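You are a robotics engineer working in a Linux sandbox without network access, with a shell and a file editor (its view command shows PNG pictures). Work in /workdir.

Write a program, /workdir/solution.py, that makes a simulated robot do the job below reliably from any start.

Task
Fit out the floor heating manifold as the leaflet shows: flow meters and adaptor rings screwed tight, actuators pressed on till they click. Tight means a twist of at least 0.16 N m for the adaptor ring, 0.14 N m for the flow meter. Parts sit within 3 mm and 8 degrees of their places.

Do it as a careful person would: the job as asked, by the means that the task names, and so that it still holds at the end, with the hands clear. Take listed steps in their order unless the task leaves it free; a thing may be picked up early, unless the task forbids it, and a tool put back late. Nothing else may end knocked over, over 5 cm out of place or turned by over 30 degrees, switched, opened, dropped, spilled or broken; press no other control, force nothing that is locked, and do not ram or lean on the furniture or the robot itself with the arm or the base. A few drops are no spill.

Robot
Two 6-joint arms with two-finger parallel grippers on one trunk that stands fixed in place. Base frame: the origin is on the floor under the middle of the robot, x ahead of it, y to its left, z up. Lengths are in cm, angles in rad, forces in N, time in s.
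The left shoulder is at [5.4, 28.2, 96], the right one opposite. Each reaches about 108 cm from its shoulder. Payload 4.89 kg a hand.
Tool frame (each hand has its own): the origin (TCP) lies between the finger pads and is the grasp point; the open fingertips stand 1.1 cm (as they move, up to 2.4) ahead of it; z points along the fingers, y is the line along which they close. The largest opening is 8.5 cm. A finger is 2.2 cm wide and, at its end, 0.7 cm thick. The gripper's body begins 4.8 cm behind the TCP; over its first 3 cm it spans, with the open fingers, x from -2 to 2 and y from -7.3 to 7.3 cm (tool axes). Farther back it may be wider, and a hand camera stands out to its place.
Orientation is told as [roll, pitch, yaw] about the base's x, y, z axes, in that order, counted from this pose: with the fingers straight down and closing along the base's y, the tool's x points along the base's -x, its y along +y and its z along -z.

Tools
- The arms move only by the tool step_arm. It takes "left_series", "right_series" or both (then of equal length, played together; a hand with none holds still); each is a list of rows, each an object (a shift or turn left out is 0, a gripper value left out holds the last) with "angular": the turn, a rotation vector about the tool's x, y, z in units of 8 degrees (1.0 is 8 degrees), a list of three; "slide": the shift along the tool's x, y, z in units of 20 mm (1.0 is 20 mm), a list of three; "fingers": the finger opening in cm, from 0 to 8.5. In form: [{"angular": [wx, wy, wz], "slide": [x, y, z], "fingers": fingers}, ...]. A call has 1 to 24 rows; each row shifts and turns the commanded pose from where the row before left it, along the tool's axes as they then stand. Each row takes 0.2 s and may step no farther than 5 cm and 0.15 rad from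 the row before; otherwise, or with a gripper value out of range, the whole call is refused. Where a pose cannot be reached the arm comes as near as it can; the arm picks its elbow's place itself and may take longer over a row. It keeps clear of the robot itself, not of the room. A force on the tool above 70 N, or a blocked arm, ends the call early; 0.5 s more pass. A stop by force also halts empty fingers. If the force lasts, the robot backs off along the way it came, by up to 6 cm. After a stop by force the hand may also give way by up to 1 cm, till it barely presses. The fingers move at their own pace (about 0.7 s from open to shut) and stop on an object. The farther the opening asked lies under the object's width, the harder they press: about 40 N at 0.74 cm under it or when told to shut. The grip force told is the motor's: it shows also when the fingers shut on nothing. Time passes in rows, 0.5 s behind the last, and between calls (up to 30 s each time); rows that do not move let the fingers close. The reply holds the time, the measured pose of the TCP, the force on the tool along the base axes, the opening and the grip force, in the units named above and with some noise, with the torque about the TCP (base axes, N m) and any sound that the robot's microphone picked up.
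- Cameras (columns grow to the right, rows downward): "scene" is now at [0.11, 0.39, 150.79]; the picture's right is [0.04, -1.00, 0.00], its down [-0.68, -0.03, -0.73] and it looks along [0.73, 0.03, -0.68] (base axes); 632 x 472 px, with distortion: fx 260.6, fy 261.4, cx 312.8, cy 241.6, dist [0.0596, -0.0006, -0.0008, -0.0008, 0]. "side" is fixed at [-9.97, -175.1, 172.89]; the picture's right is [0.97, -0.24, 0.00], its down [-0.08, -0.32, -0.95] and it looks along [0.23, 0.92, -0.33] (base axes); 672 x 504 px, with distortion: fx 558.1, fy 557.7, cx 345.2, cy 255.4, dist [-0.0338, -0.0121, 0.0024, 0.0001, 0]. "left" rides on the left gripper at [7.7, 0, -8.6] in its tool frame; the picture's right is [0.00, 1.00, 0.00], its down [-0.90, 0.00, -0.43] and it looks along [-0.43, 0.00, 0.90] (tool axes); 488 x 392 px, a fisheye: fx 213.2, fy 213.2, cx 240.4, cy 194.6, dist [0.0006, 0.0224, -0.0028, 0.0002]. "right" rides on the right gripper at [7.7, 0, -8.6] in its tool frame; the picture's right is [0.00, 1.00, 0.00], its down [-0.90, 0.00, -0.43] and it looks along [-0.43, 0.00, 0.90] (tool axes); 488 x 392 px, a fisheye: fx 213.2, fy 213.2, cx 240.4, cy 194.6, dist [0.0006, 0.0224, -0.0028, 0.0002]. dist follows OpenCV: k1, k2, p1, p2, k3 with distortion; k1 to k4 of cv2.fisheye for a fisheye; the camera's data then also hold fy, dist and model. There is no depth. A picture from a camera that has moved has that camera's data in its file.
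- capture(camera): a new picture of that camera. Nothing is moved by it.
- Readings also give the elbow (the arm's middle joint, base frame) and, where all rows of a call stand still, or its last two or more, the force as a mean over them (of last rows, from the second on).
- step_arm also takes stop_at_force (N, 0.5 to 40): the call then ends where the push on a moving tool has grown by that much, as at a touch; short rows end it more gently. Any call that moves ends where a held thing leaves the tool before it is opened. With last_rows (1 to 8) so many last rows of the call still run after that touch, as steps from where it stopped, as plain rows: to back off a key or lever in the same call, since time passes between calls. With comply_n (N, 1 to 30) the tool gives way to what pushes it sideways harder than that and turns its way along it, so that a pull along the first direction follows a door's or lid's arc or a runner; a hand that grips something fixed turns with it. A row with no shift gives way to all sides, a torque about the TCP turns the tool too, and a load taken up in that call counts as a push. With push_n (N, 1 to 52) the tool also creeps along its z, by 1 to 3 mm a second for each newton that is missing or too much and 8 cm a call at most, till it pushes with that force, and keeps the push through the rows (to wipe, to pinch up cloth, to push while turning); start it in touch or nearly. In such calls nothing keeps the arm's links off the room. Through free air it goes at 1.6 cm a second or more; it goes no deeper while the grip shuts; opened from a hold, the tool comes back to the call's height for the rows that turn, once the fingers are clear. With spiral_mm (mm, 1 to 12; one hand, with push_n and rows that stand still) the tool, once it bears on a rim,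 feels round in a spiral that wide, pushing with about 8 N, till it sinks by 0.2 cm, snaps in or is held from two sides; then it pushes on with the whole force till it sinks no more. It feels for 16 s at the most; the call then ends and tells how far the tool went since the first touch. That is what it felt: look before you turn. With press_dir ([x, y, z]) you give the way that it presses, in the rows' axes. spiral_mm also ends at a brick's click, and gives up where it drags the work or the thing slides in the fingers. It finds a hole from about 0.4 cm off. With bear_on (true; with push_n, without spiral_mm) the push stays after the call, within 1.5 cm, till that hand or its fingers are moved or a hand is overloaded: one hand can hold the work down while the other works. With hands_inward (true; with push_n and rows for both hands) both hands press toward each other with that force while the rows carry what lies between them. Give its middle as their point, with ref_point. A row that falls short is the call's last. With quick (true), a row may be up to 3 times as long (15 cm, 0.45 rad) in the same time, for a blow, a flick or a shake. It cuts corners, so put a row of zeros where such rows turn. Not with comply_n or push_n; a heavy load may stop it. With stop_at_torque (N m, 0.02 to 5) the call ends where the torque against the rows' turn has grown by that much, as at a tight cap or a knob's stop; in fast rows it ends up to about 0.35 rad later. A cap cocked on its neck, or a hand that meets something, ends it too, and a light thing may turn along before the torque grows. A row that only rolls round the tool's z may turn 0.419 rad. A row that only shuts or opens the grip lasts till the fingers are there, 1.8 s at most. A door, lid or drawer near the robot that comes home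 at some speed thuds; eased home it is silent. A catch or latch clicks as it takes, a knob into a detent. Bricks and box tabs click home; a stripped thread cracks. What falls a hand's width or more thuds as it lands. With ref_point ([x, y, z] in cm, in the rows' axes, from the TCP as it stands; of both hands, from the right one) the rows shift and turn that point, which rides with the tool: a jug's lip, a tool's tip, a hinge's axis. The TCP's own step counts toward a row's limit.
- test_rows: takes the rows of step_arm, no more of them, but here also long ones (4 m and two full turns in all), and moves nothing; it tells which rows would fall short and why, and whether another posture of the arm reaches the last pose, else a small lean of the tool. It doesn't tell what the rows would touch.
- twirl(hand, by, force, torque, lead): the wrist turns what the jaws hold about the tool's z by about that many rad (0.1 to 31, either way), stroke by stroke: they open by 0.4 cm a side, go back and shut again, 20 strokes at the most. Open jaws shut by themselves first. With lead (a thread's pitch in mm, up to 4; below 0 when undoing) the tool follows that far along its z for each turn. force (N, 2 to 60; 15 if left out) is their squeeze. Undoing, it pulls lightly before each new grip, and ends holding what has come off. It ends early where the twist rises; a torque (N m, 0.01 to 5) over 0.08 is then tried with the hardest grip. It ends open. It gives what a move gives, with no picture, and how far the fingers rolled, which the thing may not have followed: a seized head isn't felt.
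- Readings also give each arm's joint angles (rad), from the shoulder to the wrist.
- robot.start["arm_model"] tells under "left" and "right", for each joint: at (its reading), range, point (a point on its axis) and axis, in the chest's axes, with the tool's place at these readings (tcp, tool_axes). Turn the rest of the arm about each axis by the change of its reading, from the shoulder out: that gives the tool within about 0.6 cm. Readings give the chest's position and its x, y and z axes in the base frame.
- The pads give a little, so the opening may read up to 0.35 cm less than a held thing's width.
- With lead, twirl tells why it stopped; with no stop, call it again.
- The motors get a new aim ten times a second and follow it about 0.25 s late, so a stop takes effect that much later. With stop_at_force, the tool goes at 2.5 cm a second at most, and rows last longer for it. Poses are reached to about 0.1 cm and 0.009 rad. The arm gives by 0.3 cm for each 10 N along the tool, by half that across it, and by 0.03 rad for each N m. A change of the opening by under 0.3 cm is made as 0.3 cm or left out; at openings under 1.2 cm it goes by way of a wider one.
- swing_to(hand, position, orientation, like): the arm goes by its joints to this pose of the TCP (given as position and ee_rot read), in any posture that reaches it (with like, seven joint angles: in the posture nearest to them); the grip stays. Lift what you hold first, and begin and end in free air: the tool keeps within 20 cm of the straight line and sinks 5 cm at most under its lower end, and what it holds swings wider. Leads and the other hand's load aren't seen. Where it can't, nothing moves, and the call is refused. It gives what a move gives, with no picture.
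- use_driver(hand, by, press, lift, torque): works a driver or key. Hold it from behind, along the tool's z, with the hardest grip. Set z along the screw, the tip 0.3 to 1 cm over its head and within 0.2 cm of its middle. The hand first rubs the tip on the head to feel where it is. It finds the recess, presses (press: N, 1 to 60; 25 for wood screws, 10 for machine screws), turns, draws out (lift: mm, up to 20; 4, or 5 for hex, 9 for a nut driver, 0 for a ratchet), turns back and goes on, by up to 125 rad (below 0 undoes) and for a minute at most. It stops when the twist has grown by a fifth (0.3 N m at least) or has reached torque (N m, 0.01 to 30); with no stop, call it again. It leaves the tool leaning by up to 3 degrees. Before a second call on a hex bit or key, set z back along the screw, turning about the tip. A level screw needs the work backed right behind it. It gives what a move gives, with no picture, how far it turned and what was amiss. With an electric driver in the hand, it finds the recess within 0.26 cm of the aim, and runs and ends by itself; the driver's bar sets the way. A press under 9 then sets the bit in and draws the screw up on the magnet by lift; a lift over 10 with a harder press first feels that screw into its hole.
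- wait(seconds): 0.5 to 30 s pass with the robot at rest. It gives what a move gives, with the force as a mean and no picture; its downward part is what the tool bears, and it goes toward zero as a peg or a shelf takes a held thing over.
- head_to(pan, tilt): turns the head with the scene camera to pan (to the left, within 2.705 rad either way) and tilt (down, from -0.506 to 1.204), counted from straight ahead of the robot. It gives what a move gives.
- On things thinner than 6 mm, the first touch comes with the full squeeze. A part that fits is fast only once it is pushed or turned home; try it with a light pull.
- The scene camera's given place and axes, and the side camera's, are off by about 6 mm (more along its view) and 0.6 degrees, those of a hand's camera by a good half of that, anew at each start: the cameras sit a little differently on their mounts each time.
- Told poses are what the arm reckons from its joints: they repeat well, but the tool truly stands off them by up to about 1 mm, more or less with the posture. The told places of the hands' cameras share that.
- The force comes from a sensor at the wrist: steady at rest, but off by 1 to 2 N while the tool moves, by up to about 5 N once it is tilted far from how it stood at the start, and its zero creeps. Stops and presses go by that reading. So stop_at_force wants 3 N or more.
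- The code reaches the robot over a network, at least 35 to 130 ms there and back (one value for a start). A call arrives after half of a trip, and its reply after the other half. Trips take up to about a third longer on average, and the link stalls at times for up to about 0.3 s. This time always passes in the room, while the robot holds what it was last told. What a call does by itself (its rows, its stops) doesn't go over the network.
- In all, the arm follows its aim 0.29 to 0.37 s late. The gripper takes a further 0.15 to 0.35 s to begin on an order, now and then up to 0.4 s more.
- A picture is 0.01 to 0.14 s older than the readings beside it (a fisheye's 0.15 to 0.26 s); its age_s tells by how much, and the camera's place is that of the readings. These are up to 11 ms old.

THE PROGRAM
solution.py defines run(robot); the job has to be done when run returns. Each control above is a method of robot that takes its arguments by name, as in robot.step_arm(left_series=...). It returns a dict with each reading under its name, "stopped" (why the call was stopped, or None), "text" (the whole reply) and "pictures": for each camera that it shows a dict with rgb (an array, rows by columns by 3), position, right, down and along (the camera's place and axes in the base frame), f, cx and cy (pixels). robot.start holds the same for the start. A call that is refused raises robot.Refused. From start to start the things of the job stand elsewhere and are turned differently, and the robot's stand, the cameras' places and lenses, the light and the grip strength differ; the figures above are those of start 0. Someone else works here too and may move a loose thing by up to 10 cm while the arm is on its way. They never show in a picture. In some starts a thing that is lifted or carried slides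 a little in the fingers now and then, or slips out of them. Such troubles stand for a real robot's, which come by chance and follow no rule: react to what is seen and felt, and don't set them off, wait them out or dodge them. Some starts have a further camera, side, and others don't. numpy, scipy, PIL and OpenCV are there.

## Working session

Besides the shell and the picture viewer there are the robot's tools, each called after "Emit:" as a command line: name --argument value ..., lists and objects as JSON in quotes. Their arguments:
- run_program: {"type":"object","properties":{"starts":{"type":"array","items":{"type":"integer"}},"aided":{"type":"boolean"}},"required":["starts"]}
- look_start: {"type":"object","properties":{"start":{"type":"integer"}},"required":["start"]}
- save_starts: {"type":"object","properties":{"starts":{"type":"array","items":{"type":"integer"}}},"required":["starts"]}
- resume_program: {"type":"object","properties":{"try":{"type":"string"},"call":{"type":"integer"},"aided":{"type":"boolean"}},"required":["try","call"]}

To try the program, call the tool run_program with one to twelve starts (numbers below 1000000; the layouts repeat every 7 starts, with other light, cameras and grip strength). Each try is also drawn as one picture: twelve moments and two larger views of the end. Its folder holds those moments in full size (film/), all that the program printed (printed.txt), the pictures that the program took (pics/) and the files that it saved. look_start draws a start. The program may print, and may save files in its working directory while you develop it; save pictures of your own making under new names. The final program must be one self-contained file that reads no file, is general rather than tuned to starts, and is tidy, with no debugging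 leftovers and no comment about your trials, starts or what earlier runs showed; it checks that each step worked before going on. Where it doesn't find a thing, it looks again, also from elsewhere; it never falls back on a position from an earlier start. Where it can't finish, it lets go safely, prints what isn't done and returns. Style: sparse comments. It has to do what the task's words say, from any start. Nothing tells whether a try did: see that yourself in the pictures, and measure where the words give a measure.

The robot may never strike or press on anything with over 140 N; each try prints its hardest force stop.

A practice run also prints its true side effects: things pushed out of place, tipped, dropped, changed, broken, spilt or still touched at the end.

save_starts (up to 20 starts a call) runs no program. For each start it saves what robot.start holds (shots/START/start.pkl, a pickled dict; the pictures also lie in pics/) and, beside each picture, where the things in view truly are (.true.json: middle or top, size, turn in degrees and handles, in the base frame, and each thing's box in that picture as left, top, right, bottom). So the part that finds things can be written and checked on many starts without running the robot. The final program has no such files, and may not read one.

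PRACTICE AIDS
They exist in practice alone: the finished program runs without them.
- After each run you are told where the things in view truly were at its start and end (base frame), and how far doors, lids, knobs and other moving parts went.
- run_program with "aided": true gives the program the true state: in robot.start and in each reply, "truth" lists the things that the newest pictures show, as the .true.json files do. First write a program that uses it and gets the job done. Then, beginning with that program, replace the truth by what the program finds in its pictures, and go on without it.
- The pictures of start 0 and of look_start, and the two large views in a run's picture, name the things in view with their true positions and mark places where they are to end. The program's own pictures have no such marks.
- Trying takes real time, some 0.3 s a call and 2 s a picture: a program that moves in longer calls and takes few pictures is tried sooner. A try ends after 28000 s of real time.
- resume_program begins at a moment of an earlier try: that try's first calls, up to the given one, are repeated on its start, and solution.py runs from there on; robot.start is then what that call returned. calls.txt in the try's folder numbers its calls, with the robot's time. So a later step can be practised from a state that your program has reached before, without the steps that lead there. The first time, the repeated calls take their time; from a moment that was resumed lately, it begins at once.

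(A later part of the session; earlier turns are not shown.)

```bash
cd /workdir; wc -l src/* dev/*; cat dev/build.sh; cat src/a_head.py src/b_shapes.py
```

```text
   121 src/a_head.py
   181 src/b_shapes.py
   260 src/c_vision.py
   159 src/d_arm.py
   125 src/e_plan.py
   295 src/f_bench.py
   262 src/g_job.py
    55 dev/base.py
     5 dev/build.sh
     8 dev/col0.py
    23 dev/ex1.py
    45 dev/ex2.py
    32 dev/ex3.py
    23 dev/ex4.py
    31 dev/ex5.py
    36 dev/ex6.py
    36 dev/ex7.py
    46 dev/exp1.py
    64 dev/geo0.py
    43 dev/geo1.py
    15 dev/grip0.py
    40 dev/lathe.py
    45 dev/lib.py
    20 dev/man0.py
    11 dev/man1.py
    64 dev/mv.py
    43 dev/mv2.py
    15 dev/sheet.py
    48 dev/sv1.py
     9 dev/t1.py
    27 dev/t10.py
    29 dev/t2.py
    23 dev/t3.py
    34 dev/t4.py
    22 dev/t5.py
    11 dev/t6.py
    16 dev/t7.py
    15 dev/t8.py
    12 dev/t9.py
    76 dev/tail.py
    17 dev/top.py
     2 dev/x0.npy
  2444 total
#!/bin/bash
cd /workdir
cat src/[a-z]_*.py > solution.py
[ "$1" = final ] || cat dev/tail.py $1 >> solution.py
python -m py_compile solution.py && wc -l solution.py
"""Fits out a floor heating manifold with two arms, guided by the hand cameras and by touch.

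Lengths are in cm, angles in rad, forces in N and torques in N m.
"""
import re
from collections import Counter, namedtuple
from contextlib import suppress
from functools import lru_cache
from itertools import product
from operator import itemgetter

import cv2
import numpy as np
from scipy.ndimage import distance_transform_edt, maximum_filter
from scipy.optimize import least_squares
from scipy.spatial.transform import Rotation

X, Y, Z = UPRIGHT = np.eye(3)
FLIP = np.diag([-1.0, 1.0, -1.0])
COST = SCORE = itemgetter(0)
RED, BLUE, PALE, GREY, DARK, BRASS, GLOSS, SOOT = TONES = range(8)


class Trouble(Exception):
    """A step did not work."""


# ---------------------------------------------------------------- geometry

def turn(vector):
    return Rotation.from_rotvec(vector).as_matrix()


def norm(v):
    return np.linalg.norm(v, axis=-1)


def unit(v):
    return v / (norm(v)[..., None] + 1e-12)


def ramp(v, low, high):
    return np.clip((v - low) / (high - low), 0, 1)


def attitude(yaw, tilt):
    """Tool axes with level jaws and the fingers leaning by tilt towards yaw."""
    return turn(yaw * Z) @ turn(-tilt * Y) @ FLIP


def square(reach, step):
    line = np.arange(-round(reach / step), round(reach / step) + 1) * step
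    return np.stack(np.meshgrid(line, line), -1).reshape(-1, 2)


class Pose(namedtuple('Pose', 'p R')):
    def __matmul__(self, other):
        if isinstance(other, Pose):
            return Pose(self @ other.p, self.R @ other.R)
        return self.p + np.asarray(other) @ self.R.T

    def __add__(self, shift):
        return Pose(self.p + shift, self.R)

    def inverse(self):
        return Pose(-self.p @ self.R, self.R.T)


class Solid(namedtuple('Solid', 'pose half round')):
    """A box, or a cylinder along its z."""

    def at(self, pose):
        return self._replace(pose=pose @ self.pose)

    def distance(self, points):
        q = np.abs((points - self.pose.p) @ self.pose.R)
        if self.round:
            q = np.stack([np.hypot(q[..., 0], q[..., 1]), q[..., 2]], -1) - self.half[1:]
        else:
            q = q - self.half
        return norm(np.maximum(q, 0)) + np.minimum(q.max(-1), 0)

    def hides(self, points, eye, margin=0.0):
        start = (points - self.pose.p) @ self.pose.R
        way = (eye - points) @ self.pose.R + 1e-9
        half = self.half + margin
        a, b = (-half - start) / way, (half - start) / way
        low = np.maximum(np.minimum(a, b).max(-1), 0)
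        high = np.minimum(np.maximum(a, b).min(-1), 1)
        if not self.round:
            return high > low
        start, way = start[:, :2], way[:, :2]
        nearest = np.clip(-(start * way).sum(-1) / (way * way).sum(-1), low, high)
        return (high > low) & (norm(start + nearest[:, None] * way) < half[0])

    def skin(self, spacing):
        lines = [np.linspace(-1, 1, int(np.ceil(2 * h / spacing)) + 1) for h in self.half]
        q = np.array([v for v in product(*lines) if max(map(abs, v)) == 1])
        if self.round:
            q[:, :2] = unit(q[:, :2]) * np.abs(q[:, :2]).max(1, keepdims=True)
        return self.pose @ (q * self.half)


def box(xs, ys, zs):
    ends = np.array([xs, ys, zs], float)
    return Solid(Pose(ends.mean(1), UPRIGHT), np.abs(ends[:, 1] - ends[:, 0]) / 2, False)


def slab(top):
    return box((0, 200), (-150, 150), (0, top))


def cylinder(radius, low, high, x=0.0, y=0.0):
    return box((x - radius, x + radius), (y - radius, y + radius), (low, high))._replace(round=True)


def unhidden(points, eye, solids, margin=0.0):
    seen = np.ones(len(points), bool)
    for solid in solids:
        seen &= ~solid.hides(points, eye, margin)
    return seen


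# ---------------------------------------------------------------- the things

class Lathe:
    """A turned thing. The profile runs up its outside and down its inside, as (radius, height,
    tone of the face up to there). The stub is a pin or sight glass on top; marks are further edges."""

    def __init__(self, profile, stub=None, marks=()):
        angle = np.linspace(0, 2 * np.pi, 36, endpoint=False)
        radial = np.stack([np.cos(angle), np.sin(angle), 0 * angle], 1)
        self.walls, edges, faces = [], [], []
        for (r0, z0, _), (r1, z1, tone) in zip(profile, profile[1:]):
            if r0 == r1 and z0 < z1:
                self.walls.append((r0, z0, z1))
            outward = unit((z1 - z0) * radial[::2] + (r0 - r1) * Z)
            strips = int(np.ceil(np.hypot(r1 - r0, z1 - z0) / 0.6))
            for t in (np.arange(strips) + 0.5) / strips if tone is not None else ():
                r, z = r0 + t * (r1 - r0), z0 + t * (z1 - z0)
                faces += [(*p, *n, tone, r) for p, n in zip(r * radial[::2] + z * Z, outward)]
        if stub:
            self.walls.append(stub)
            marks = [*marks, stub[::2]]
        for r, z, *_ in dict.fromkeys([corner[:2] for corner in profile] + list(marks)):
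            for u in radial[::1 if r > 1.1 else 2] if r > 0.3 else ():
                edges.append((*(r * u + z * Z), *np.cross(Z, u)))
        self.edges, self.faces = np.array(edges), np.array(faces)
        self.radius, self.height = max(self.walls)[0], max(z for _, _, z in self.walls)
        self.solids = [cylinder(*wall) for wall in self.walls]
        self.skin = np.vstack([s.skin(0.8) for s in self.solids])
        corners = np.rint(self.cell(*np.array([corner[:2] for corner in profile]).T)).astype(np.int32)
        section = cv2.fillPoly(np.zeros((400, 100), np.uint8), [corners], 1)
        self.section = cv2.erode(section, np.ones((5, 5)))

    @staticmethod
    def cell(r, z):
        return np.stack([np.minimum(r * 40, 99), np.clip((z + 3) * 40, 0, 399)], -1)

    def exposed(self, points, eye):
        ray = points[:, None] + np.arange(0.1, 4.6, 0.14)[:, None] * unit(eye - points)[:, None]
        cell = np.rint(self.cell(np.hypot(ray[..., 0], ray[..., 1]), ray[..., 2])).astype(int)
        return ~self.section[cell[..., 1], cell[..., 0]].any(1)

    def outline(self, eye):
        """Points and tangents of the edges that show from the eye."""
        rows = [self.edges]
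        for (r, a, b), side in product(self.walls, (-1, 1)):
            t = np.arctan2(eye[1], eye[0]) + side * np.arccos(min(r / norm(eye[:2]), 1))
            rows += [[(r * np.cos(t), r * np.sin(t), z, *Z)] for z in np.arange(a + 0.12, b, 0.25)]
        rows = np.vstack(rows)
        rows = rows[self.exposed(rows[:, :3], eye)]
        return rows[:, :3], rows[:, 3:]

    def surface(self, eye):
        """Points, tones and apparent areas of the faces that show from the eye."""
        facing = (unit(eye - self.faces[:, :3]) * self.faces[:, 3:6]).sum(1)
        rows, facing = self.faces[facing > 0.25], facing[facing > 0.25]
        seen = self.exposed(rows[:, :3], eye)
        return rows[seen, :3], rows[seen, 6].astype(int), (facing * rows[:, 7])[seen]


def tube(outer, inner, height):
    return Lathe([(outer, -height, None), (outer, 0, BRASS), (inner, 0, BRASS), (0, 0, None),
                  (0, -height, None)])


def thermometer(tone):
    return Lathe([(0, 0, None), (.42, 0, SOOT), (.42, 2, SOOT), (1.94, 2, tone), (1.94, 3.3, tone),
                  (1.64, 3.3, tone), (0, 3.3, PALE)])


METER = Lathe([(0, 0, None), (.92, 0, BRASS), (.92, 1, BRASS), (1.15, 1, BRASS), (1.15, 1.75, BRASS),
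               (1.24, 1.75, DARK), (1.24, 2.95, DARK), (.8, 2.95, SOOT), (0, 2.95, None)],
              (.8, 2.95, 6.4), [(.52, 5.65)])
COLLAR = Lathe([(1.4, 0, None), (1.67, 0, RED), (1.67, 2.2, RED), (.86, 2.2, RED), (.86, 1.85, RED),
                (1.4, 1.85, RED), (1.4, 0, RED)])
INSERT = Lathe([(0, 0, None), (.84, 0, BRASS), (.84, 1.63, BRASS), (1.03, 1.63, BRASS),
                (1.03, 2.49, BRASS), (0, 2.49, GLOSS)], (.17, 2.49, 3), [(.86, .66)])
RING = Lathe([(1.5, 0, None), (1.94, 0, GREY), (1.94, 1.15, GREY), (1.6, 1.15, GREY), (1.6, 1.9, GREY),
              (1.12, 1.9, GREY), (1.12, 1.25, SOOT), (1.5, 1.25, SOOT), (1.5, 0, SOOT)])
ACTUATOR = Lathe([(0, 1.45, None), (1.65, 1.45, SOOT), (1.65, 0, SOOT), (2.1, 0, PALE), (2.1, 5, PALE),
                  (.82, 5.08, PALE), (0, 5.08, BLUE)], marks=[(2.1, 1.38)])

# The manifold's frame lies on the bench under the middle return port; the flow bar is behind it.
RETURN_PORTS = [np.array([0, y, 9.65]) for y in (-6, 0, 6)]
FLOW_PORTS = [np.array([11, y, 11.2]) for y in (-6, 0, 6)]
RETURN_POCKET, FLOW_POCKET = np.array([0, 12, 10.25]), np.array([11, 12, 12.2])
SOCKETS = ([(tube(1.45, 1.02, 1.6), p) for p in RETURN_PORTS]
           + [(tube(1.38, .98, 1.15), p) for p in FLOW_PORTS]
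           + [(tube(.84, .48, 2.15), p) for p in (RETURN_POCKET, FLOW_POCKET)])
BAR = [box((-1.65, 1.65), (-13.2, 13.7), (4.65, 8.05)), box((-2.4, 2.4), (16.4, 17.5), (8.4, 9.35)),
       Solid(Pose(np.array([0, 16.65, 6.35]), turn(np.pi / 2 * X)), np.array([1.8, 1.8, 3.0]), True),
       box((-1.4, 1.4), (-14.3, -13.2), (4.9, 7.8)), cylinder(.85, 8, 10.25, 0, -11.3),
       box((-1.1, 1.1), (-7.1, 7.1), (2.3, 4.65))]
MANIFOLD = [s.at(Pose(shift, UPRIGHT)) for s in BAR for shift in (0 * X, 11 * X + 2 * Z)]
MANIFOLD += [shape.solids[0].at(Pose(p, UPRIGHT)) for shape, p in SOCKETS]
MANIFOLD += [box(xs, (y - .85, y + .85), (0, top)) for y in (-8.85, 8.85)
             for xs, top in (((-5, 16), .5), ((-1.3, 1.3), 4.7), ((9.7, 12.3), 6.7))]


def fingertip(gap):
    return np.sqrt(5.75 ** 2 - (gap / 2 - 0.57) ** 2) - 3.3


@lru_cache(None)
def gripper(gap):
    """The hand's solids in the tool frame; the last is the camera."""
    g, tip = gap / 2, fingertip(gap)
    finger = [(1.1, g, g + .75, tip - 1.9, tip), (1.1, g, g + 1.05, tip - 3.1, tip - 1.9),
              (1.3, g, g + 2, tip - 3.9, tip - 3.1), (1.3, g, g + 3.1, tip - 5.4, tip - 3.9),
              (1.95, g, g + 1.4, -4.8, tip - 3.8), (1.3, g, g + 4.1, -5.5, tip - 5.4),
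              (1.4, 3.5, 6.0 + g / 3.2, -9.5, -5.3)]
    solids = [box((-x, x), (s * a, s * b), (low, high))
              for x, a, b, low, high in finger for s in (-1, 1)]
    return solids + [box((-2, 2), (-3.5, 3.5), (-9.5, -4.8)), cylinder(3.9, -15, -9.3),
                     box((-5.4, -3), (-2, 2), (-12.3, -8)), box((6.3, 9.7), (-1.6, 1.6), (-11.3, -7.7))]


# width, low: the pads' span and their lowest place on the part; stand: the height of its foot over
# the bench as laid out; tones: its colours at the height band; usual: the likeness to expect;
# rests: the tilts of its axis at which it can lie on a flat top, the handiest first.
Kind = namedtuple('Kind', 'name shape width low stand tones band usual rests')
UP, SIDE, DOWN = 0, np.pi / 2, np.pi
METERS = Kind('flow meter', METER, 2.48, 1.7, 1.6, [DARK, GREY], 2.6, .56, (UP, SIDE))
COLLARS = Kind('locking collar', COLLAR, 3.4, .7, 0, [RED], 1.8, .88, (UP, SIDE, DOWN))
INSERTS = Kind('valve insert', INSERT, 2.08, 1.85, 0, [GLOSS, DARK], 2.2, .6, (UP, SIDE))
RINGS = Kind('adaptor ring', RING, 3.87, .3, 0, [GREY, DARK], 1.4, .7, (UP, SIDE, DOWN))
ACTUATORS = Kind('actuator', ACTUATOR, 4.2, 2.6, 0, [PALE, BLUE], 5, .6, (UP, SIDE, DOWN))
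RED_DIAL, BLUE_DIAL = DIALS = [
    Kind(f'{name} thermometer', thermometer(tone), 3.95, 2.3, .6, [tone, PALE], 3.2, .85, (.92, SIDE, DOWN))
    for name, tone in (('red', RED), ('blue', BLUE))]
KINDS = [METERS, COLLARS, INSERTS, RINGS, ACTUATORS, *DIALS]

# The height of a part's foot over its socket's top: just clear, resting in it, and home.
Step = namedtuple('Step', 'kind socket clear rest home')
STEPS = [Step(kind, socket, *heights) for kind, sockets, heights in (
    (METERS, FLOW_PORTS, (0, -.5, -1)), (COLLARS, FLOW_PORTS, (5.4, .1, .1)),
    (RED_DIAL, [FLOW_POCKET], (0, -2, -2)), (INSERTS, RETURN_PORTS, (0, -1.63, -1.63)),
    (RINGS, RETURN_PORTS, (1.4, -.7, -1.25)), (ACTUATORS, RETURN_PORTS, (1.4, .07, -.06)),
    (BLUE_DIAL, [RETURN_POCKET], (0, -2, -2))) for socket in sockets]

BENCH_HEIGHT = 74.0

# The tray's frame lies on the bench between the two thermometers.
TRAY = box((-3, 8.6), (-8.6, 8.6), (0, 2.6))
METER_HOLES = [(5.5, y, 0) for y in (-5.5, 0, 5.5)]


class Part:
    """A part and its place; step is the step whose socket it sits in."""

    def __init__(self, kind, pose):
        self.kind, self.pose, self.step = kind, pose, None

    @property
    def solids(self):
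        return [s.at(self.pose) for s in self.kind.shape.solids]

    @property
    def middle(self):
        return self.pose @ (self.kind.shape.height / 2 * Z)

    @property
    def tilt(self):
        return np.arccos(np.clip(self.pose.R[2, 2], -1, 1))

    def settle(self, resting):
        """Takes over the uprightness and the level of a resting pose where it comes close to them."""
        shape, middle = self.kind.shape, self.middle
        if abs(resting.R[2, 2]) > 0.99 and self.pose.R[:, 2] @ resting.R[:, 2] > 0.985:
            self.pose = Pose(middle - resting.R[:, 2] * shape.height / 2, resting.R)
        above = (self.pose @ shape.skin)[:, 2].min() - (resting @ shape.skin)[:, 2].min()
        if above < 0.35:
            self.pose = self.pose + -above * Z


def lying(kind, point, tilt, yaw):
    """A part's pose at rest on a flat top, with its widest band over the point."""
    axes = turn(yaw * Z) @ turn(tilt * Y)
    band = np.mean(max(kind.shape.walls)[1:]) * axes[:, 2]
    return Pose(point - (*band[:2], (kind.shape.skin @ axes[2]).min()), axes)
```

```bash
cd /workdir; cat src/c_vision.py
```

```text
# ---------------------------------------------------------------- seeing

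def sample(image, uv):
    flat = uv.reshape(-1, 2).astype(np.float32)
    padded = np.pad(flat, ((0, -len(flat) % 1024 + 1024), (0, 0))).reshape(-1, 1024, 2)
    values = cv2.remap(image, padded, None, cv2.INTER_LINEAR, borderMode=cv2.BORDER_REPLICATE)
    return values.reshape(padded.size // 2, -1)[:len(flat)].reshape(*uv.shape[:-1], image.shape[2])


class Picture:
    """A hand camera's picture; its place follows the arm's calibration as that improves."""

    def __init__(self, arm, shot):
        self.arm, self.shot, self.reading, self.gap = arm, shot, arm.reading, round(arm.gap, 1)
        rgb = cv2.GaussianBlur(shot['rgb'].astype(np.float32), (0, 0), 0.6)
        self.image = 16 * np.sqrt(rgb + 12)
        r, g, b = np.moveaxis(rgb + 8, 2, 0)
        light, redness, yellowness = (r + g + b) / 3, (r - g) / (r + g), (g - b) / (g + b)
        warmth = (r - b) / (r + b)
        bench = light > np.percentile(light, 65)
        wood_light, wood_warmth, wood_yellow = (np.median(v[bench]) for v in (light, warmth, yellowness))
        red = ramp(redness - 0.7 * np.maximum(yellowness, 0), 0.1, 0.22)
        blue = ramp(-warmth, 0.08, 0.22)
        dark = ramp(light / wood_light, 0.6, 0.4) * (1 - red) * (1 - blue)
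        usual = wood_warmth + 0.35 * np.clip(1 - light / wood_light, 0, 0.5)
        plain = ramp(warmth / np.maximum(usual, 0.06), 0.8, 0.5) * (1 - blue) * (1 - red)
        brass = ramp(yellowness - wood_yellow - 0.1 * (1 - light / wood_light), 0.04, 0.18) * (1 - red)
        grey, black = plain * ramp(light / wood_light, 1, .8), dark * ramp(warmth, 0.36, 0.24)
        self.tones = np.dstack([red, blue, plain * (1 - dark), grey, black, brass,
                                np.maximum(brass, plain * ramp(light / wood_light, .95, 1.1)),
                                np.maximum(plain, black)]).astype(np.float32)

    @property
    def tool(self):
        return self.reading + self.arm.offset

    @property
    def camera(self):
        return self.tool @ self.arm.mount

    def pixels(self, points):
        camera, shot = self.camera, self.shot
        q = (points - camera.p) @ camera.R
        r = norm(q[..., :2]) + 1e-9
        t = np.arctan2(r, q[..., 2])
        t = t * np.polyval([*shot['dist'][3::-1], 1], t * t)
        return q[..., :2] * (t / r)[..., None] * (shot['f'], shot['fy']) + (shot['cx'], shot['cy'])

    def shows(self, points, scenery=()):
        camera, uv = self.camera, self.pixels(points)
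        seen = np.all((uv > 4) & (uv < np.array(self.image.shape[1::-1]) - 5), 1)
        seen &= unit(points - camera.p) @ camera.R[:, 2] > np.cos(1.08)
        seen &= unhidden(self.tool.inverse() @ points, self.arm.mount.p, gripper(self.gap)[:-3], 0.08)
        if scenery and seen.any():
            middle = points[seen].mean(0)
            spread = norm(points[seen] - middle).max() + 1.5
            ray = np.linspace(middle, camera.p, 20)
            near = [s for s in scenery if s.distance(ray).min() < spread]
            seen[seen] = unhidden(points[seen], camera.p, near, -0.03)
        return seen

    def edges(self, shape, pose, scenery):
        """The shape's visible edge points, their pixels and normals, and their share of all."""
        points, tangents = shape.outline(pose.inverse() @ self.camera.p)
        seen = self.shows(pose @ points, scenery)
        points, tangents = points[seen], tangents[seen]
        uv = self.pixels(pose @ points)
        along = unit(self.pixels(pose @ (points + 0.01 * tangents)) - uv)
        return points, uv, along[:, ::-1] * (1, -1), seen.mean()

    def contrast(self, uv, normals):
        return norm(sample(self.image, uv + 0.7 * normals) - sample(self.image, uv - 0.7 * normals))

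    def edge_score(self, uv, normals, shifts):
        uv = uv + shifts[:, None]
        step = self.contrast(uv, normals) - 0.7 * self.contrast(uv, normals[:, ::-1] * (1, -1))
        step = np.maximum(step, 0)
        return (step / (step + 10)).mean(1)

    def tone_score(self, shape, pose, scenery, shifts):
        points, tones, area = shape.surface(pose.inverse() @ self.camera.p)
        area = area * self.shows(pose @ points, scenery) + 1e-6
        area /= np.sqrt(np.bincount(tones, area)[tones])
        uv = self.pixels(pose @ points) + shifts[:, None]
        values = sample(self.tones, uv)[:, np.arange(len(tones)), tones]
        score = sum(area[tones == t].sum() * np.sqrt(np.average(values[:, tones == t], 1, area[tones == t]))
                    for t in set(tones))
        return (score / area.sum()) ** 2


def likeness(kind, pose, pictures, scenery, shifts=np.zeros((1, 3))):
    """How well edges and colours bear out such a part at each shift from the pose; 1 is usual."""
    shape = kind.shape
    middle = pose @ (shape.height / 2 * Z)
    total, weight, used = np.zeros((2, len(shifts))), 0.0, 0
    for picture in sorted(pictures, key=lambda p: norm(p.camera.p - middle)):
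        if used == 4 or not picture.shows(middle[None])[0]:
            continue
        _, uv, normals, share = picture.edges(shape, pose, scenery)
        if share > 0.45:
            used += 1
            moves = picture.pixels(middle + shifts) - picture.pixels(middle)
            w = (share * 25 / norm(picture.camera.p - middle)) ** 2
            total += w * np.array([picture.edge_score(uv, normals, moves),
                                   picture.tone_score(shape, pose, scenery, moves)])
            weight += w
    edge, tone = total / (weight + 0.1)
    return edge * (0.4 + tone) / kind.usual


def adjust(x, sights, windows, stiffness):
    """Fits x so that the edges of sights(x), a list of (picture, shape, pose, scenery), meet the
    pictures' edges. Gives x and the share of edge points that agree."""
    start = x = np.array(x, float)
    for window in windows:
        matches, steps = [], np.arange(-window, window + 0.01, 0.2)
        for picture, shape, pose, scenery in sights(x):
            points, uv, normals, _ = picture.edges(shape, pose, scenery)
            line = uv[:, None] + steps[:, None] * normals[:, None]
            contrast = picture.contrast(line, normals[:, None])
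            best = (contrast * (1 - 0.3 * (steps / window) ** 2)).argmax(1)
            good = (best > 0) & (best < len(steps) - 1) & (contrast.max(1, initial=0) > 6)
            trust = np.sqrt(np.minimum(contrast.max(1, initial=0) / 25, 1))
            matches.append((points[good], line[np.arange(len(uv)), best][good],
                            (normals * trust[:, None])[good], len(uv)))

        def misses(x):
            rows = [((s[0].pixels(s[2] @ m[0]) - m[1]) * m[2]).sum(1) for s, m in zip(sights(x), matches)]
            return np.concatenate(rows)

        def cost(x):
            miss = misses(x) / 0.5
            return np.r_[np.sign(miss) * np.sqrt(np.log1p(miss ** 2)), (x - start) * stiffness]

        x = x + least_squares(lambda d: cost(x + d), 0 * x, max_nfev=12, x_scale='jac').x
    return x, (np.abs(misses(x)) < 0.7).sum() / (sum(m[3] for m in matches) + 10)


def tone_map(pictures, points, scenery=()):
    """The tones at the points, averaged over the pictures that show them."""
    total, weight = np.zeros((len(points), len(TONES))), np.full(len(points), 0.05)
    for picture in pictures:
        w = picture.shows(points, scenery) * (25 / norm(points - picture.camera.p)) ** 2
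        total += w[:, None] * sample(picture.tones, picture.pixels(points))
        weight += w
    return total / weight[:, None]


def plan_grid(xs, ys, z, step):
    x, y = np.meshgrid(np.arange(*xs, step), np.arange(*ys, step), indexing='ij')
    return np.stack([x, y, np.full(x.shape, z)], -1)


def spot_manifold(pictures, bench):
    """The manifold's rough pose, from its coloured handles, chrome bars and brass fittings."""
    scores = []
    bars = []
    for lift in (0, 2):
        grid = plan_grid((50, 115), (-60, 60), bench + 8.8 + lift, 0.4)
        tones = tone_map(pictures, grid.reshape(-1, 3)).reshape(*grid.shape[:2], -1)
        bars.append(cv2.GaussianBlur(tones.astype(np.float32), (0, 0), 1.2))
    places = plan_grid((60, 100), (-40, 36), bench, 0.4).reshape(-1, 3)
    chrome = [(0, y) for y in (-9, -3, 3, 9.5)]
    brass = [(0, y) for y in (-7.2, -4.8, -1.2, 1.2, 4.8, 7.2, 12, 14.5, 19)]
    handle = [(x, 17) for x in (-1.6, 0, 1.6)]
    for yaw in np.arange(-0.6, 0.61, 0.04):
        score = 0
        for tones, back, colour in zip(bars, (0, 11), (BLUE, RED)):
            for marks, tone in ((chrome, [PALE, GREY]), (brass, [BRASS]), (handle, [colour])):
                marks = (np.array(marks) + (back, 0)) @ turn(yaw * Z)[:2, :2].T
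                cells = (places[:, None, :2] + marks - grid[0, 0, :2]) / 0.4
                score += sample(tones[..., tone], cells[..., ::-1]).max(-1).mean(1)
        scores.append((score.max() / 6, Pose(places[score.argmax()], turn(yaw * Z))))
    return max(scores, key=lambda s: s[0])


def calibrate(arm, pictures, manifold, scenery):
    """Fits the camera's mount and the arm's offset to the manifold's sockets. Gives the manifold's
    pose as this arm sees it, and the share of edge points that agree."""
    mount = arm.mount

    def place(x):
        arm.mount = mount @ Pose(x[:3], turn(x[3:6] / 20))
        return Pose(manifold.p + x[6:9], turn(x[9] / 10 * Z) @ manifold.R)

    def sights(x):
        frame = place(x)
        hiding = [s.at(frame) for s in scenery]
        return [(picture, SOCKETS[k][0], Pose(frame @ SOCKETS[k][1], frame.R), hiding)
                for picture, k in pairs]

    pairs = [(picture, k) for picture in pictures for k, (_, p) in enumerate(SOCKETS)
             if unit(picture.camera.p - manifold @ p)[2] > 0.55]
    x = np.zeros(10)
    stiffness = np.array([1, 1, 1, 2, 2, 2, .2, .2, .5, .2])
    for reach in (1.1, 0.5, 0.2):
        marks = []
        for picture, shape, pose, hiding in sights(x):
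            _, uv, normals, share = picture.edges(shape, pose, hiding)
            scale = picture.shot['f'] / norm(picture.camera.p - pose.p)
            shifts = square(reach * scale, max(reach * scale / 14, 0.4))
            marks.append(picture.pixels(pose.p) + shifts[picture.edge_score(uv, normals, shifts).argmax()]
                         if share > 0.8 else None)

        def misses(x):
            frame = place(x)
            return np.concatenate([picture.pixels(frame @ SOCKETS[k][1]) - mark for (picture, k), mark
                                   in zip(pairs, marks) if mark is not None] + [x * stiffness])

        x = least_squares(misses, x, loss='soft_l1', f_scale=0.5).x
        x = least_squares(misses, x, loss='cauchy', f_scale=1.0).x
    x, agreement = adjust(x, sights, (2, 1.4), stiffness)
    return place(x), agreement


def best_shift(kind, pose, pictures, scenery, reach, step):
    shifts = np.pad(square(reach, step), ((0, 0), (0, 1)))
    score = likeness(kind, pose, pictures, scenery, shifts)
    return score.max(), pose + shifts[score.argmax()]


def fit_pose(shape, pose, pictures, scenery):
    """Corrects the shape's place and axis by its edges."""
    middle = shape.height / 2 * Z

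    def moved(x):
        axes = pose.R @ turn([x[3] / 3, x[4] / 3, 0])
        return Pose(pose @ middle + x[:3] - axes @ middle, axes)

    return moved(adjust(np.zeros(5), lambda x: [(picture, shape, moved(x), scenery) for picture in pictures],
                        (4, 3, 2, 1.4), 2)[0])


def slide_in_hand(picture, kind, hold):
    """How far a held part shows shifted along its axis, and how well its edges agree there."""
    def score(slide):
        pose = picture.tool @ hold @ Pose(slide * Z, UPRIGHT)
        _, uv, normals, _ = picture.edges(kind.shape, pose, ())
        return picture.edge_score(uv, normals, np.outer((-0.7, 0, 0.7), (1, 0))).max()

    return max((score(slide), slide) for slide in np.arange(-1.3, 0.81, 0.05))[::-1]


def blobs(level, grid, size, count):
    """The places on the grid where the level stands out most in a patch of that size."""
    size = size / (grid[1, 0, 0] - grid[0, 0, 0])
    level = np.minimum(level, 1).astype(np.float32)
    level = cv2.GaussianBlur(level, (0, 0), 0.6 * size) - 0.7 * cv2.GaussianBlur(level, (0, 0), 1.6 * size)
    peaks = (level == maximum_filter(level, int(1.6 * size) | 1)) & (level > 0.015)
    return grid[peaks][np.argsort(-level[peaks])[:count]]


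def bench_map(pictures, grid):
    """Which cells of the grid lie on the bench top rather than over the grey floor."""
    tones = tone_map(pictures, grid.reshape(-1, 3)).reshape(*grid.shape[:2], -1)
    floor = (tones[..., GREY] + tones[..., DARK] > 0.4).astype(np.uint8)
    floor = cv2.morphologyEx(floor, cv2.MORPH_CLOSE, np.ones((3, 3)))
    return cv2.dilate(cv2.morphologyEx(floor, cv2.MORPH_OPEN, np.ones((17, 17))), np.ones((5, 5))) == 0
```

```bash
cd /workdir; cat src/d_arm.py src/e_plan.py
```

```text
# ---------------------------------------------------------------- the arms

@lru_cache(None)
def hand_skin(gap):
    return np.vstack([s.skin(0.6 if s.pose.p[2] > -5 else 1.3) for s in gripper(gap)])


class Arm:
    REACH, SIDESTEP, LINK, WRIST = 81.7, 13.4, 10.0, 24.2

    def __init__(self, robot, side):
        self.robot, self.side = robot, side
        self.sign = 1 if side == 'right' else -1
        start = robot.start
        chest = Pose(np.array(start['chest position']), np.array(start['chest axes']).T)
        self.base = chest @ start['arm_model'][side]['point'][0]
        self.offset, self.mount = np.zeros(3), None
        self.load = self.hold = self.span = None
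        self.shut = self.clicked = False
        self.read(start)
        self.aim = self.tool

    def read(self, reply):
        def value(name):
            return np.array(reply[f'{self.side}_{name}'], float)

        axes = Rotation.from_euler('xyz', value('ee_rot')).as_matrix() @ FLIP
        self.reading, self.gap = Pose(value('position'), axes), float(value('finger_gap'))
        self.force, self.torque = value('contact_force'), value('wrist_torque')
        self.stopped = reply['stopped'] or ''
        self.clicked |= bool(re.search('heard:.*(snap|click)', reply['text']))

    @property
    def tool(self):
        return self.reading + self.offset

    def twist(self, point):
        """The torque on the tool about the upright through the point."""
        return (self.torque + np.cross((self.tool.p - point) / 100, self.force))[2]

    def look(self):
        shot = self.robot.capture(camera=self.side)['pictures'][self.side]
        if self.mount is None:
            axes = np.array([shot['right'], shot['down'], shot['along']]).T
            self.mount = self.reading.inverse() @ Pose(np.array(shot['position']), axes)
        return Picture(self, shot)

    def heading(self, point):
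        d = (point - self.base)[:2]
        return np.arctan2(d[1], d[0]) - self.sign * np.arcsin(self.SIDESTEP / norm(d))

    def wrist(self, pose):
        """The wrist's centre, the way of its link, and the arm's forward and sideways directions."""
        centre = pose @ (-self.WRIST * Z)
        forward, sideways, _ = turn(self.heading(centre) * Z).T
        return centre, unit(np.cross(pose.R[:, 2], sideways)), forward, sideways

    def slack(self, pose):
        centre, link, forward, _ = self.wrist(pose)
        span = centre - self.LINK * link - self.base
        return self.REACH - np.hypot(span @ forward, span[2])

    def roll(self, pose):
        link = self.wrist(pose)[1] @ pose.R
        return abs(np.arctan2(link[1], -link[0]))

    def reaches(self, pose):
        return pose.R[2, 2] < -0.4 and self.slack(pose) > 1.6 and self.roll(pose) < 2.85

    def within_reach(self, pose):
        for _ in range(4):
            pose = pose + self.wrist(pose)[2] * 1.1 * min(self.slack(pose) - 1.5, 0)
        return pose

    def clearance(self, pose, gap, solids, carried=np.zeros((0, 3))):
        """The least distance from the hand, the wrist and the carried points to the solids."""
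        centre, link, _, sideways = self.wrist(pose)
        bend = centre - self.LINK * link
        joints = np.vstack([np.linspace(pose @ (-15 * Z), pose @ (-29 * Z), 5),
                            np.linspace(centre, bend - 2 * link, 4),
                            np.linspace(bend, bend - 17 * self.sign * sideways, 6)])
        points = pose @ np.vstack([hand_skin(round(gap, 1)), carried])
        middle, least = pose @ (-4 * Z), 3.0
        for solid in solids:
            away = solid.distance(middle)
            if away < 15:
                least = min(least, solid.distance(points).min())
            if away < 36:
                least = min(least, solid.distance(joints).min() - 4.8)
        return least

    def between(self, a, b):
        """Poses from a to b that never wind the last joint through its stop."""
        def split(pose):
            down = pose.R[:, 2]
            swing = unit(np.cross(-Z, down)) * np.arccos(np.clip(-down[2], -1, 1))
            level = turn(-swing) @ pose.R @ FLIP
            heading = self.heading(pose @ (-self.WRIST * Z))
            yaw = np.arctan2(level[1, 0], level[0, 0]) - heading
            return np.r_[pose.p, swing, heading + (yaw + np.pi) % (2 * np.pi) - np.pi]

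        a, b = split(a), split(b)
        angle = np.hypot(1.1 * norm(b[3:6] - a[3:6]), b[6] - a[6])
        count = int(np.ceil(max(norm(b[:3] - a[:3]) / 4.4, angle / 0.14, 1)))
        return [self.within_reach(Pose(v[:3], turn(v[3:6]) @ attitude(v[6], 0)))
                for v in np.linspace(a, b, count + 1)]

    def play(self, rows, **options):
        if 'fingers' in rows[0]:
            self.shut = rows[0]['fingers'] == 0
        for i in range(0, len(rows), 24):
            self.read(self.robot.step_arm(**{f'{self.side}_series': rows[i:i + 24]}, **options))
            if self.stopped:
                self.aim = self.tool
                break
        if self.span and (self.gap < self.span - 0.6 or 'left the tool' in self.stopped):
            self.span = None
            raise Trouble(f'the {self.load.kind.name} slipped out of the fingers')

    def move(self, poses, fingers=None, step=4.6, rest=2, chained=False, **options):
        """Goes through the poses. In touch with something the hand stands off its aim, so such
        moves are chained to the last aim rather than counted from the reading."""
        rows = rows_through(self.aim if chained else self.tool, poses, step)
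        if fingers is not None:
            rows[0]['fingers'] = fingers
        self.aim = poses[-1]
        self.play(rows + [{}] * rest, **options)

    def push_down(self, force, rows, **options):
        self.play([{}] * rows, push_n=force, press_dir=(-Z @ self.tool.R).tolist(), **options)

    def fingers(self, gap):
        self.play([{'fingers': gap}])

    def grip(self, kind):
        self.fingers(0)
        if abs(self.gap - kind.width) > 0.35:
            raise Trouble(f'the fingers missed the {kind.name}')

    def release(self):
        self.load = self.span = None
        self.fingers(min(self.gap + PLAY + 0.1, 8.5))

    def rise(self, height):
        self.move([self.within_reach(self.tool + height * Z)], step=1.2)


def rows_through(here, poses, step=4.6, least=1):
    rows = []
    for pose in poses:
        vector = Rotation.from_matrix(here.R.T @ pose.R).as_rotvec()
        count = int(np.ceil(max(norm(pose.p - here.p) / step, norm(vector) / 0.149, least)))
        for i in range(count):
            slide = (pose.p - here.p) / count @ here.R @ turn(vector * i / count)
            rows.append({'slide': (slide / 2).tolist(), 'angular': (vector / count / np.radians(8)).tolist()})
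        here = pose
    return rows


# ---------------------------------------------------------------- choosing grips

# A way is the tool's poses from the grip out to where it can rise freely.
Approach = namedtuple('Approach', 'cost way')
Plan = namedtuple('Plan', 'cost arm part hold pick put')
RISES = (1.2, 2.5, 4, 6, 8, 10.5, 13)
PLAY = 0.8


def grip_on(kind, tilt, aside=0.0):
    """The tool's pose in the part's frame, with the part's axis that far off the pads' middle."""
    inset = np.clip(0.9 * np.tan(tilt), -0.6, 0.6) + aside
    height = kind.low + 1.1 * abs(np.sin(tilt)) - inset * np.sin(tilt)
    axes = attitude(0, tilt)
    return Pose(height * Z - axes @ (inset, 0, fingertip(kind.width)), axes)


def lean_and_height(kind, grip, tilt):
    """How the tool leans, and how high its tips stay, on a part that rests at that tilt."""
    tips = grip @ [(x, 0, fingertip(kind.width)) for x in (-1.1, 1.1)]
    ups = [np.array([side * np.sin(tilt), 0, np.cos(tilt)]) for side in (-1, 1)]
    return min((np.arccos(np.clip(-grip.R[:, 2] @ up, -1, 1)), (tips @ up).min() - (kind.shape.skin @ up).min())
               for up in ups)


def socket_grips(kind):
    """Grips that leave the part's foot free, with their costs."""
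    found = [(abs(t) * (1.2 if t < 0 else 1), grip_on(kind, t)) for t in np.arange(-0.84, 0.85, 0.06)]
    return found + [(abs(t) + 0.5, grip_on(kind, t, aside))
                    for t, aside in product(np.arange(-0.24, 0.25, 0.06), (-0.6, 0.6))]


def side_grips(kind, before, after):
    """Grips that take a part from rest at one tilt to rest at another, with their costs."""
    _, low, high = max(kind.shape.walls)
    band, tip, found = np.outer(np.linspace(low, high, 21), Z), fingertip(kind.width), []
    for tilt in np.arange(-3.12, 3.13, 0.13):
        axes, options = attitude(0, tilt), []
        for aside, depth in product((0, -.4, .4, -.8, .8), (.1, .35, .6, 1, 1.5)):
            grip = Pose(band[10] - axes @ (aside, 0, tip - depth), axes)
            x, _, z = (grip.inverse() @ band).T
            contact = np.mean((np.abs(x) < 0.95) & (z < tip - 0.15)) * (high - low)
            (first, over), (second, under) = (lean_and_height(kind, grip, t) for t in (before, after))
            if contact > 0.4 and max(first, second) < 1.1 and over > 0.25 and under > -0.25:
                options.append((max(first, second) + 0.3 / contact + 0.2 * abs(aside), grip))
        found += sorted(options, key=COST)[:3]
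    return found


def spun(pose, yaw):
    return Pose(pose.p, pose.R @ turn(yaw * Z))


def crowding(clearance):
    return np.inf if clearance < 0 else 0.6 * max(0.8 - clearance, 0) + 4 * max(0.3 - clearance, 0)


def approach(arm, kind, place, grip, solids, limit, top, loose=False):
    """The best way for the open hand to and from a grip on a part at that place, up to the height
    top. A loose part may be drawn out sideways from under what overhangs it."""
    best, gap, up = Approach(limit, None), kind.width + PLAY, Z @ place.R
    if limit <= 0:
        return best
    carried = grip.inverse() @ kind.shape.skin
    spins = np.arctan2(up[1], up[0]) + np.arange(0, 2 * np.pi, np.pi / 18 if abs(up[2]) > 0.9 else np.pi)
    tools = [spun(place, spin) @ grip for spin in spins]
    for cost, tool in sorted([(0.12 * arm.roll(tool), tool) for tool in tools], key=COST):
        if cost >= best.cost:
            break
        if not (arm.reaches(tool) and arm.reaches(tool + max(top - tool.p[2], 0) * Z)):
            continue
        snug = arm.clearance(tool, gap, solids)
        for shift in (0, 1, -1, 2.2, -2.2, 4, -4) if loose else (0,):
            way = [tool, tool + (shift * unit(np.cross(tool.R[:, 1], Z)) + 0.3 * Z)][:2 if shift else 1]
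            least, base = snug, cost + 0.1 * abs(shift)
            for rise in (0, *RISES)[not shift:]:
                raised = way[-1] + rise * Z
                if base + crowding(least) >= best.cost or (shift and rise < 7 and not arm.reaches(raised)):
                    break
                least = min(least, arm.clearance(raised, gap, solids))
                if loose:
                    least = min(least, 0.25 + min(s.distance(raised @ carried).min() for s in solids))
            else:
                if base + crowding(least) < best.cost:
                    best = Approach(base + crowding(least), way)
    return best


def plan_carry(arms, grips, sources, goals, around_goals):
    """The best arm, part and grip to bring one of the parts to one of the goals. Each source is a
    part, the solids around it and whether it is loose rather than standing in a hole."""
    best = Plan(4.0, *[None] * 5)
    top = goals[0].p[2] + 7
    for (cost, grip), (handicap, arm), (part, solids, loose) in product(sorted(grips, key=COST), arms, sources):
        cost += handicap
        pick = approach(arm, part.kind, part.pose, grip, solids, best.cost - cost, top, loose)
        for goal in goals if pick.way else ():
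            put = approach(arm, part.kind, goal, grip, around_goals, best.cost - cost - pick.cost,
                           top + part.kind.low + 2)
            if put.way:
                best = Plan(cost + pick.cost + put.cost, arm, part, grip.inverse(), pick.way, put.way)
    return best if best.arm else None


def plan_strokes(arms, kind, place, solids):
    """The arm, grip and span of yaws for turning a part about its upright axis."""
    best = (np.inf, None)
    for tilt, (handicap, arm) in product(np.arange(0, 0.75, 0.07), arms):
        if tilt + handicap + 0.8 >= best[0]:
            continue
        grip, run = grip_on(kind, tilt), []
        for yaw in arm.heading(place.p) + np.arange(-2.61, 2.62, 0.145):
            tool = spun(place, yaw) @ grip
            room = arm.clearance(tool, kind.width + PLAY, solids) if arm.reaches(tool) else 0
            run = (run + [(yaw, room)])[-21:] if room > 0.1 else []
            for first in range(0, len(run) - 3, 2):
                span = yaw - run[first][0]
                cost = tilt + handicap + 2.4 / span + crowding(min(r for _, r in run[first:]) + 0.25)
                if cost < best[0]:
                    best = (cost, (arm, grip, run[first][0], yaw))
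    if best[1] is None:
        raise Trouble(f'there is no room to turn the {kind.name}')
    return best[1]
```

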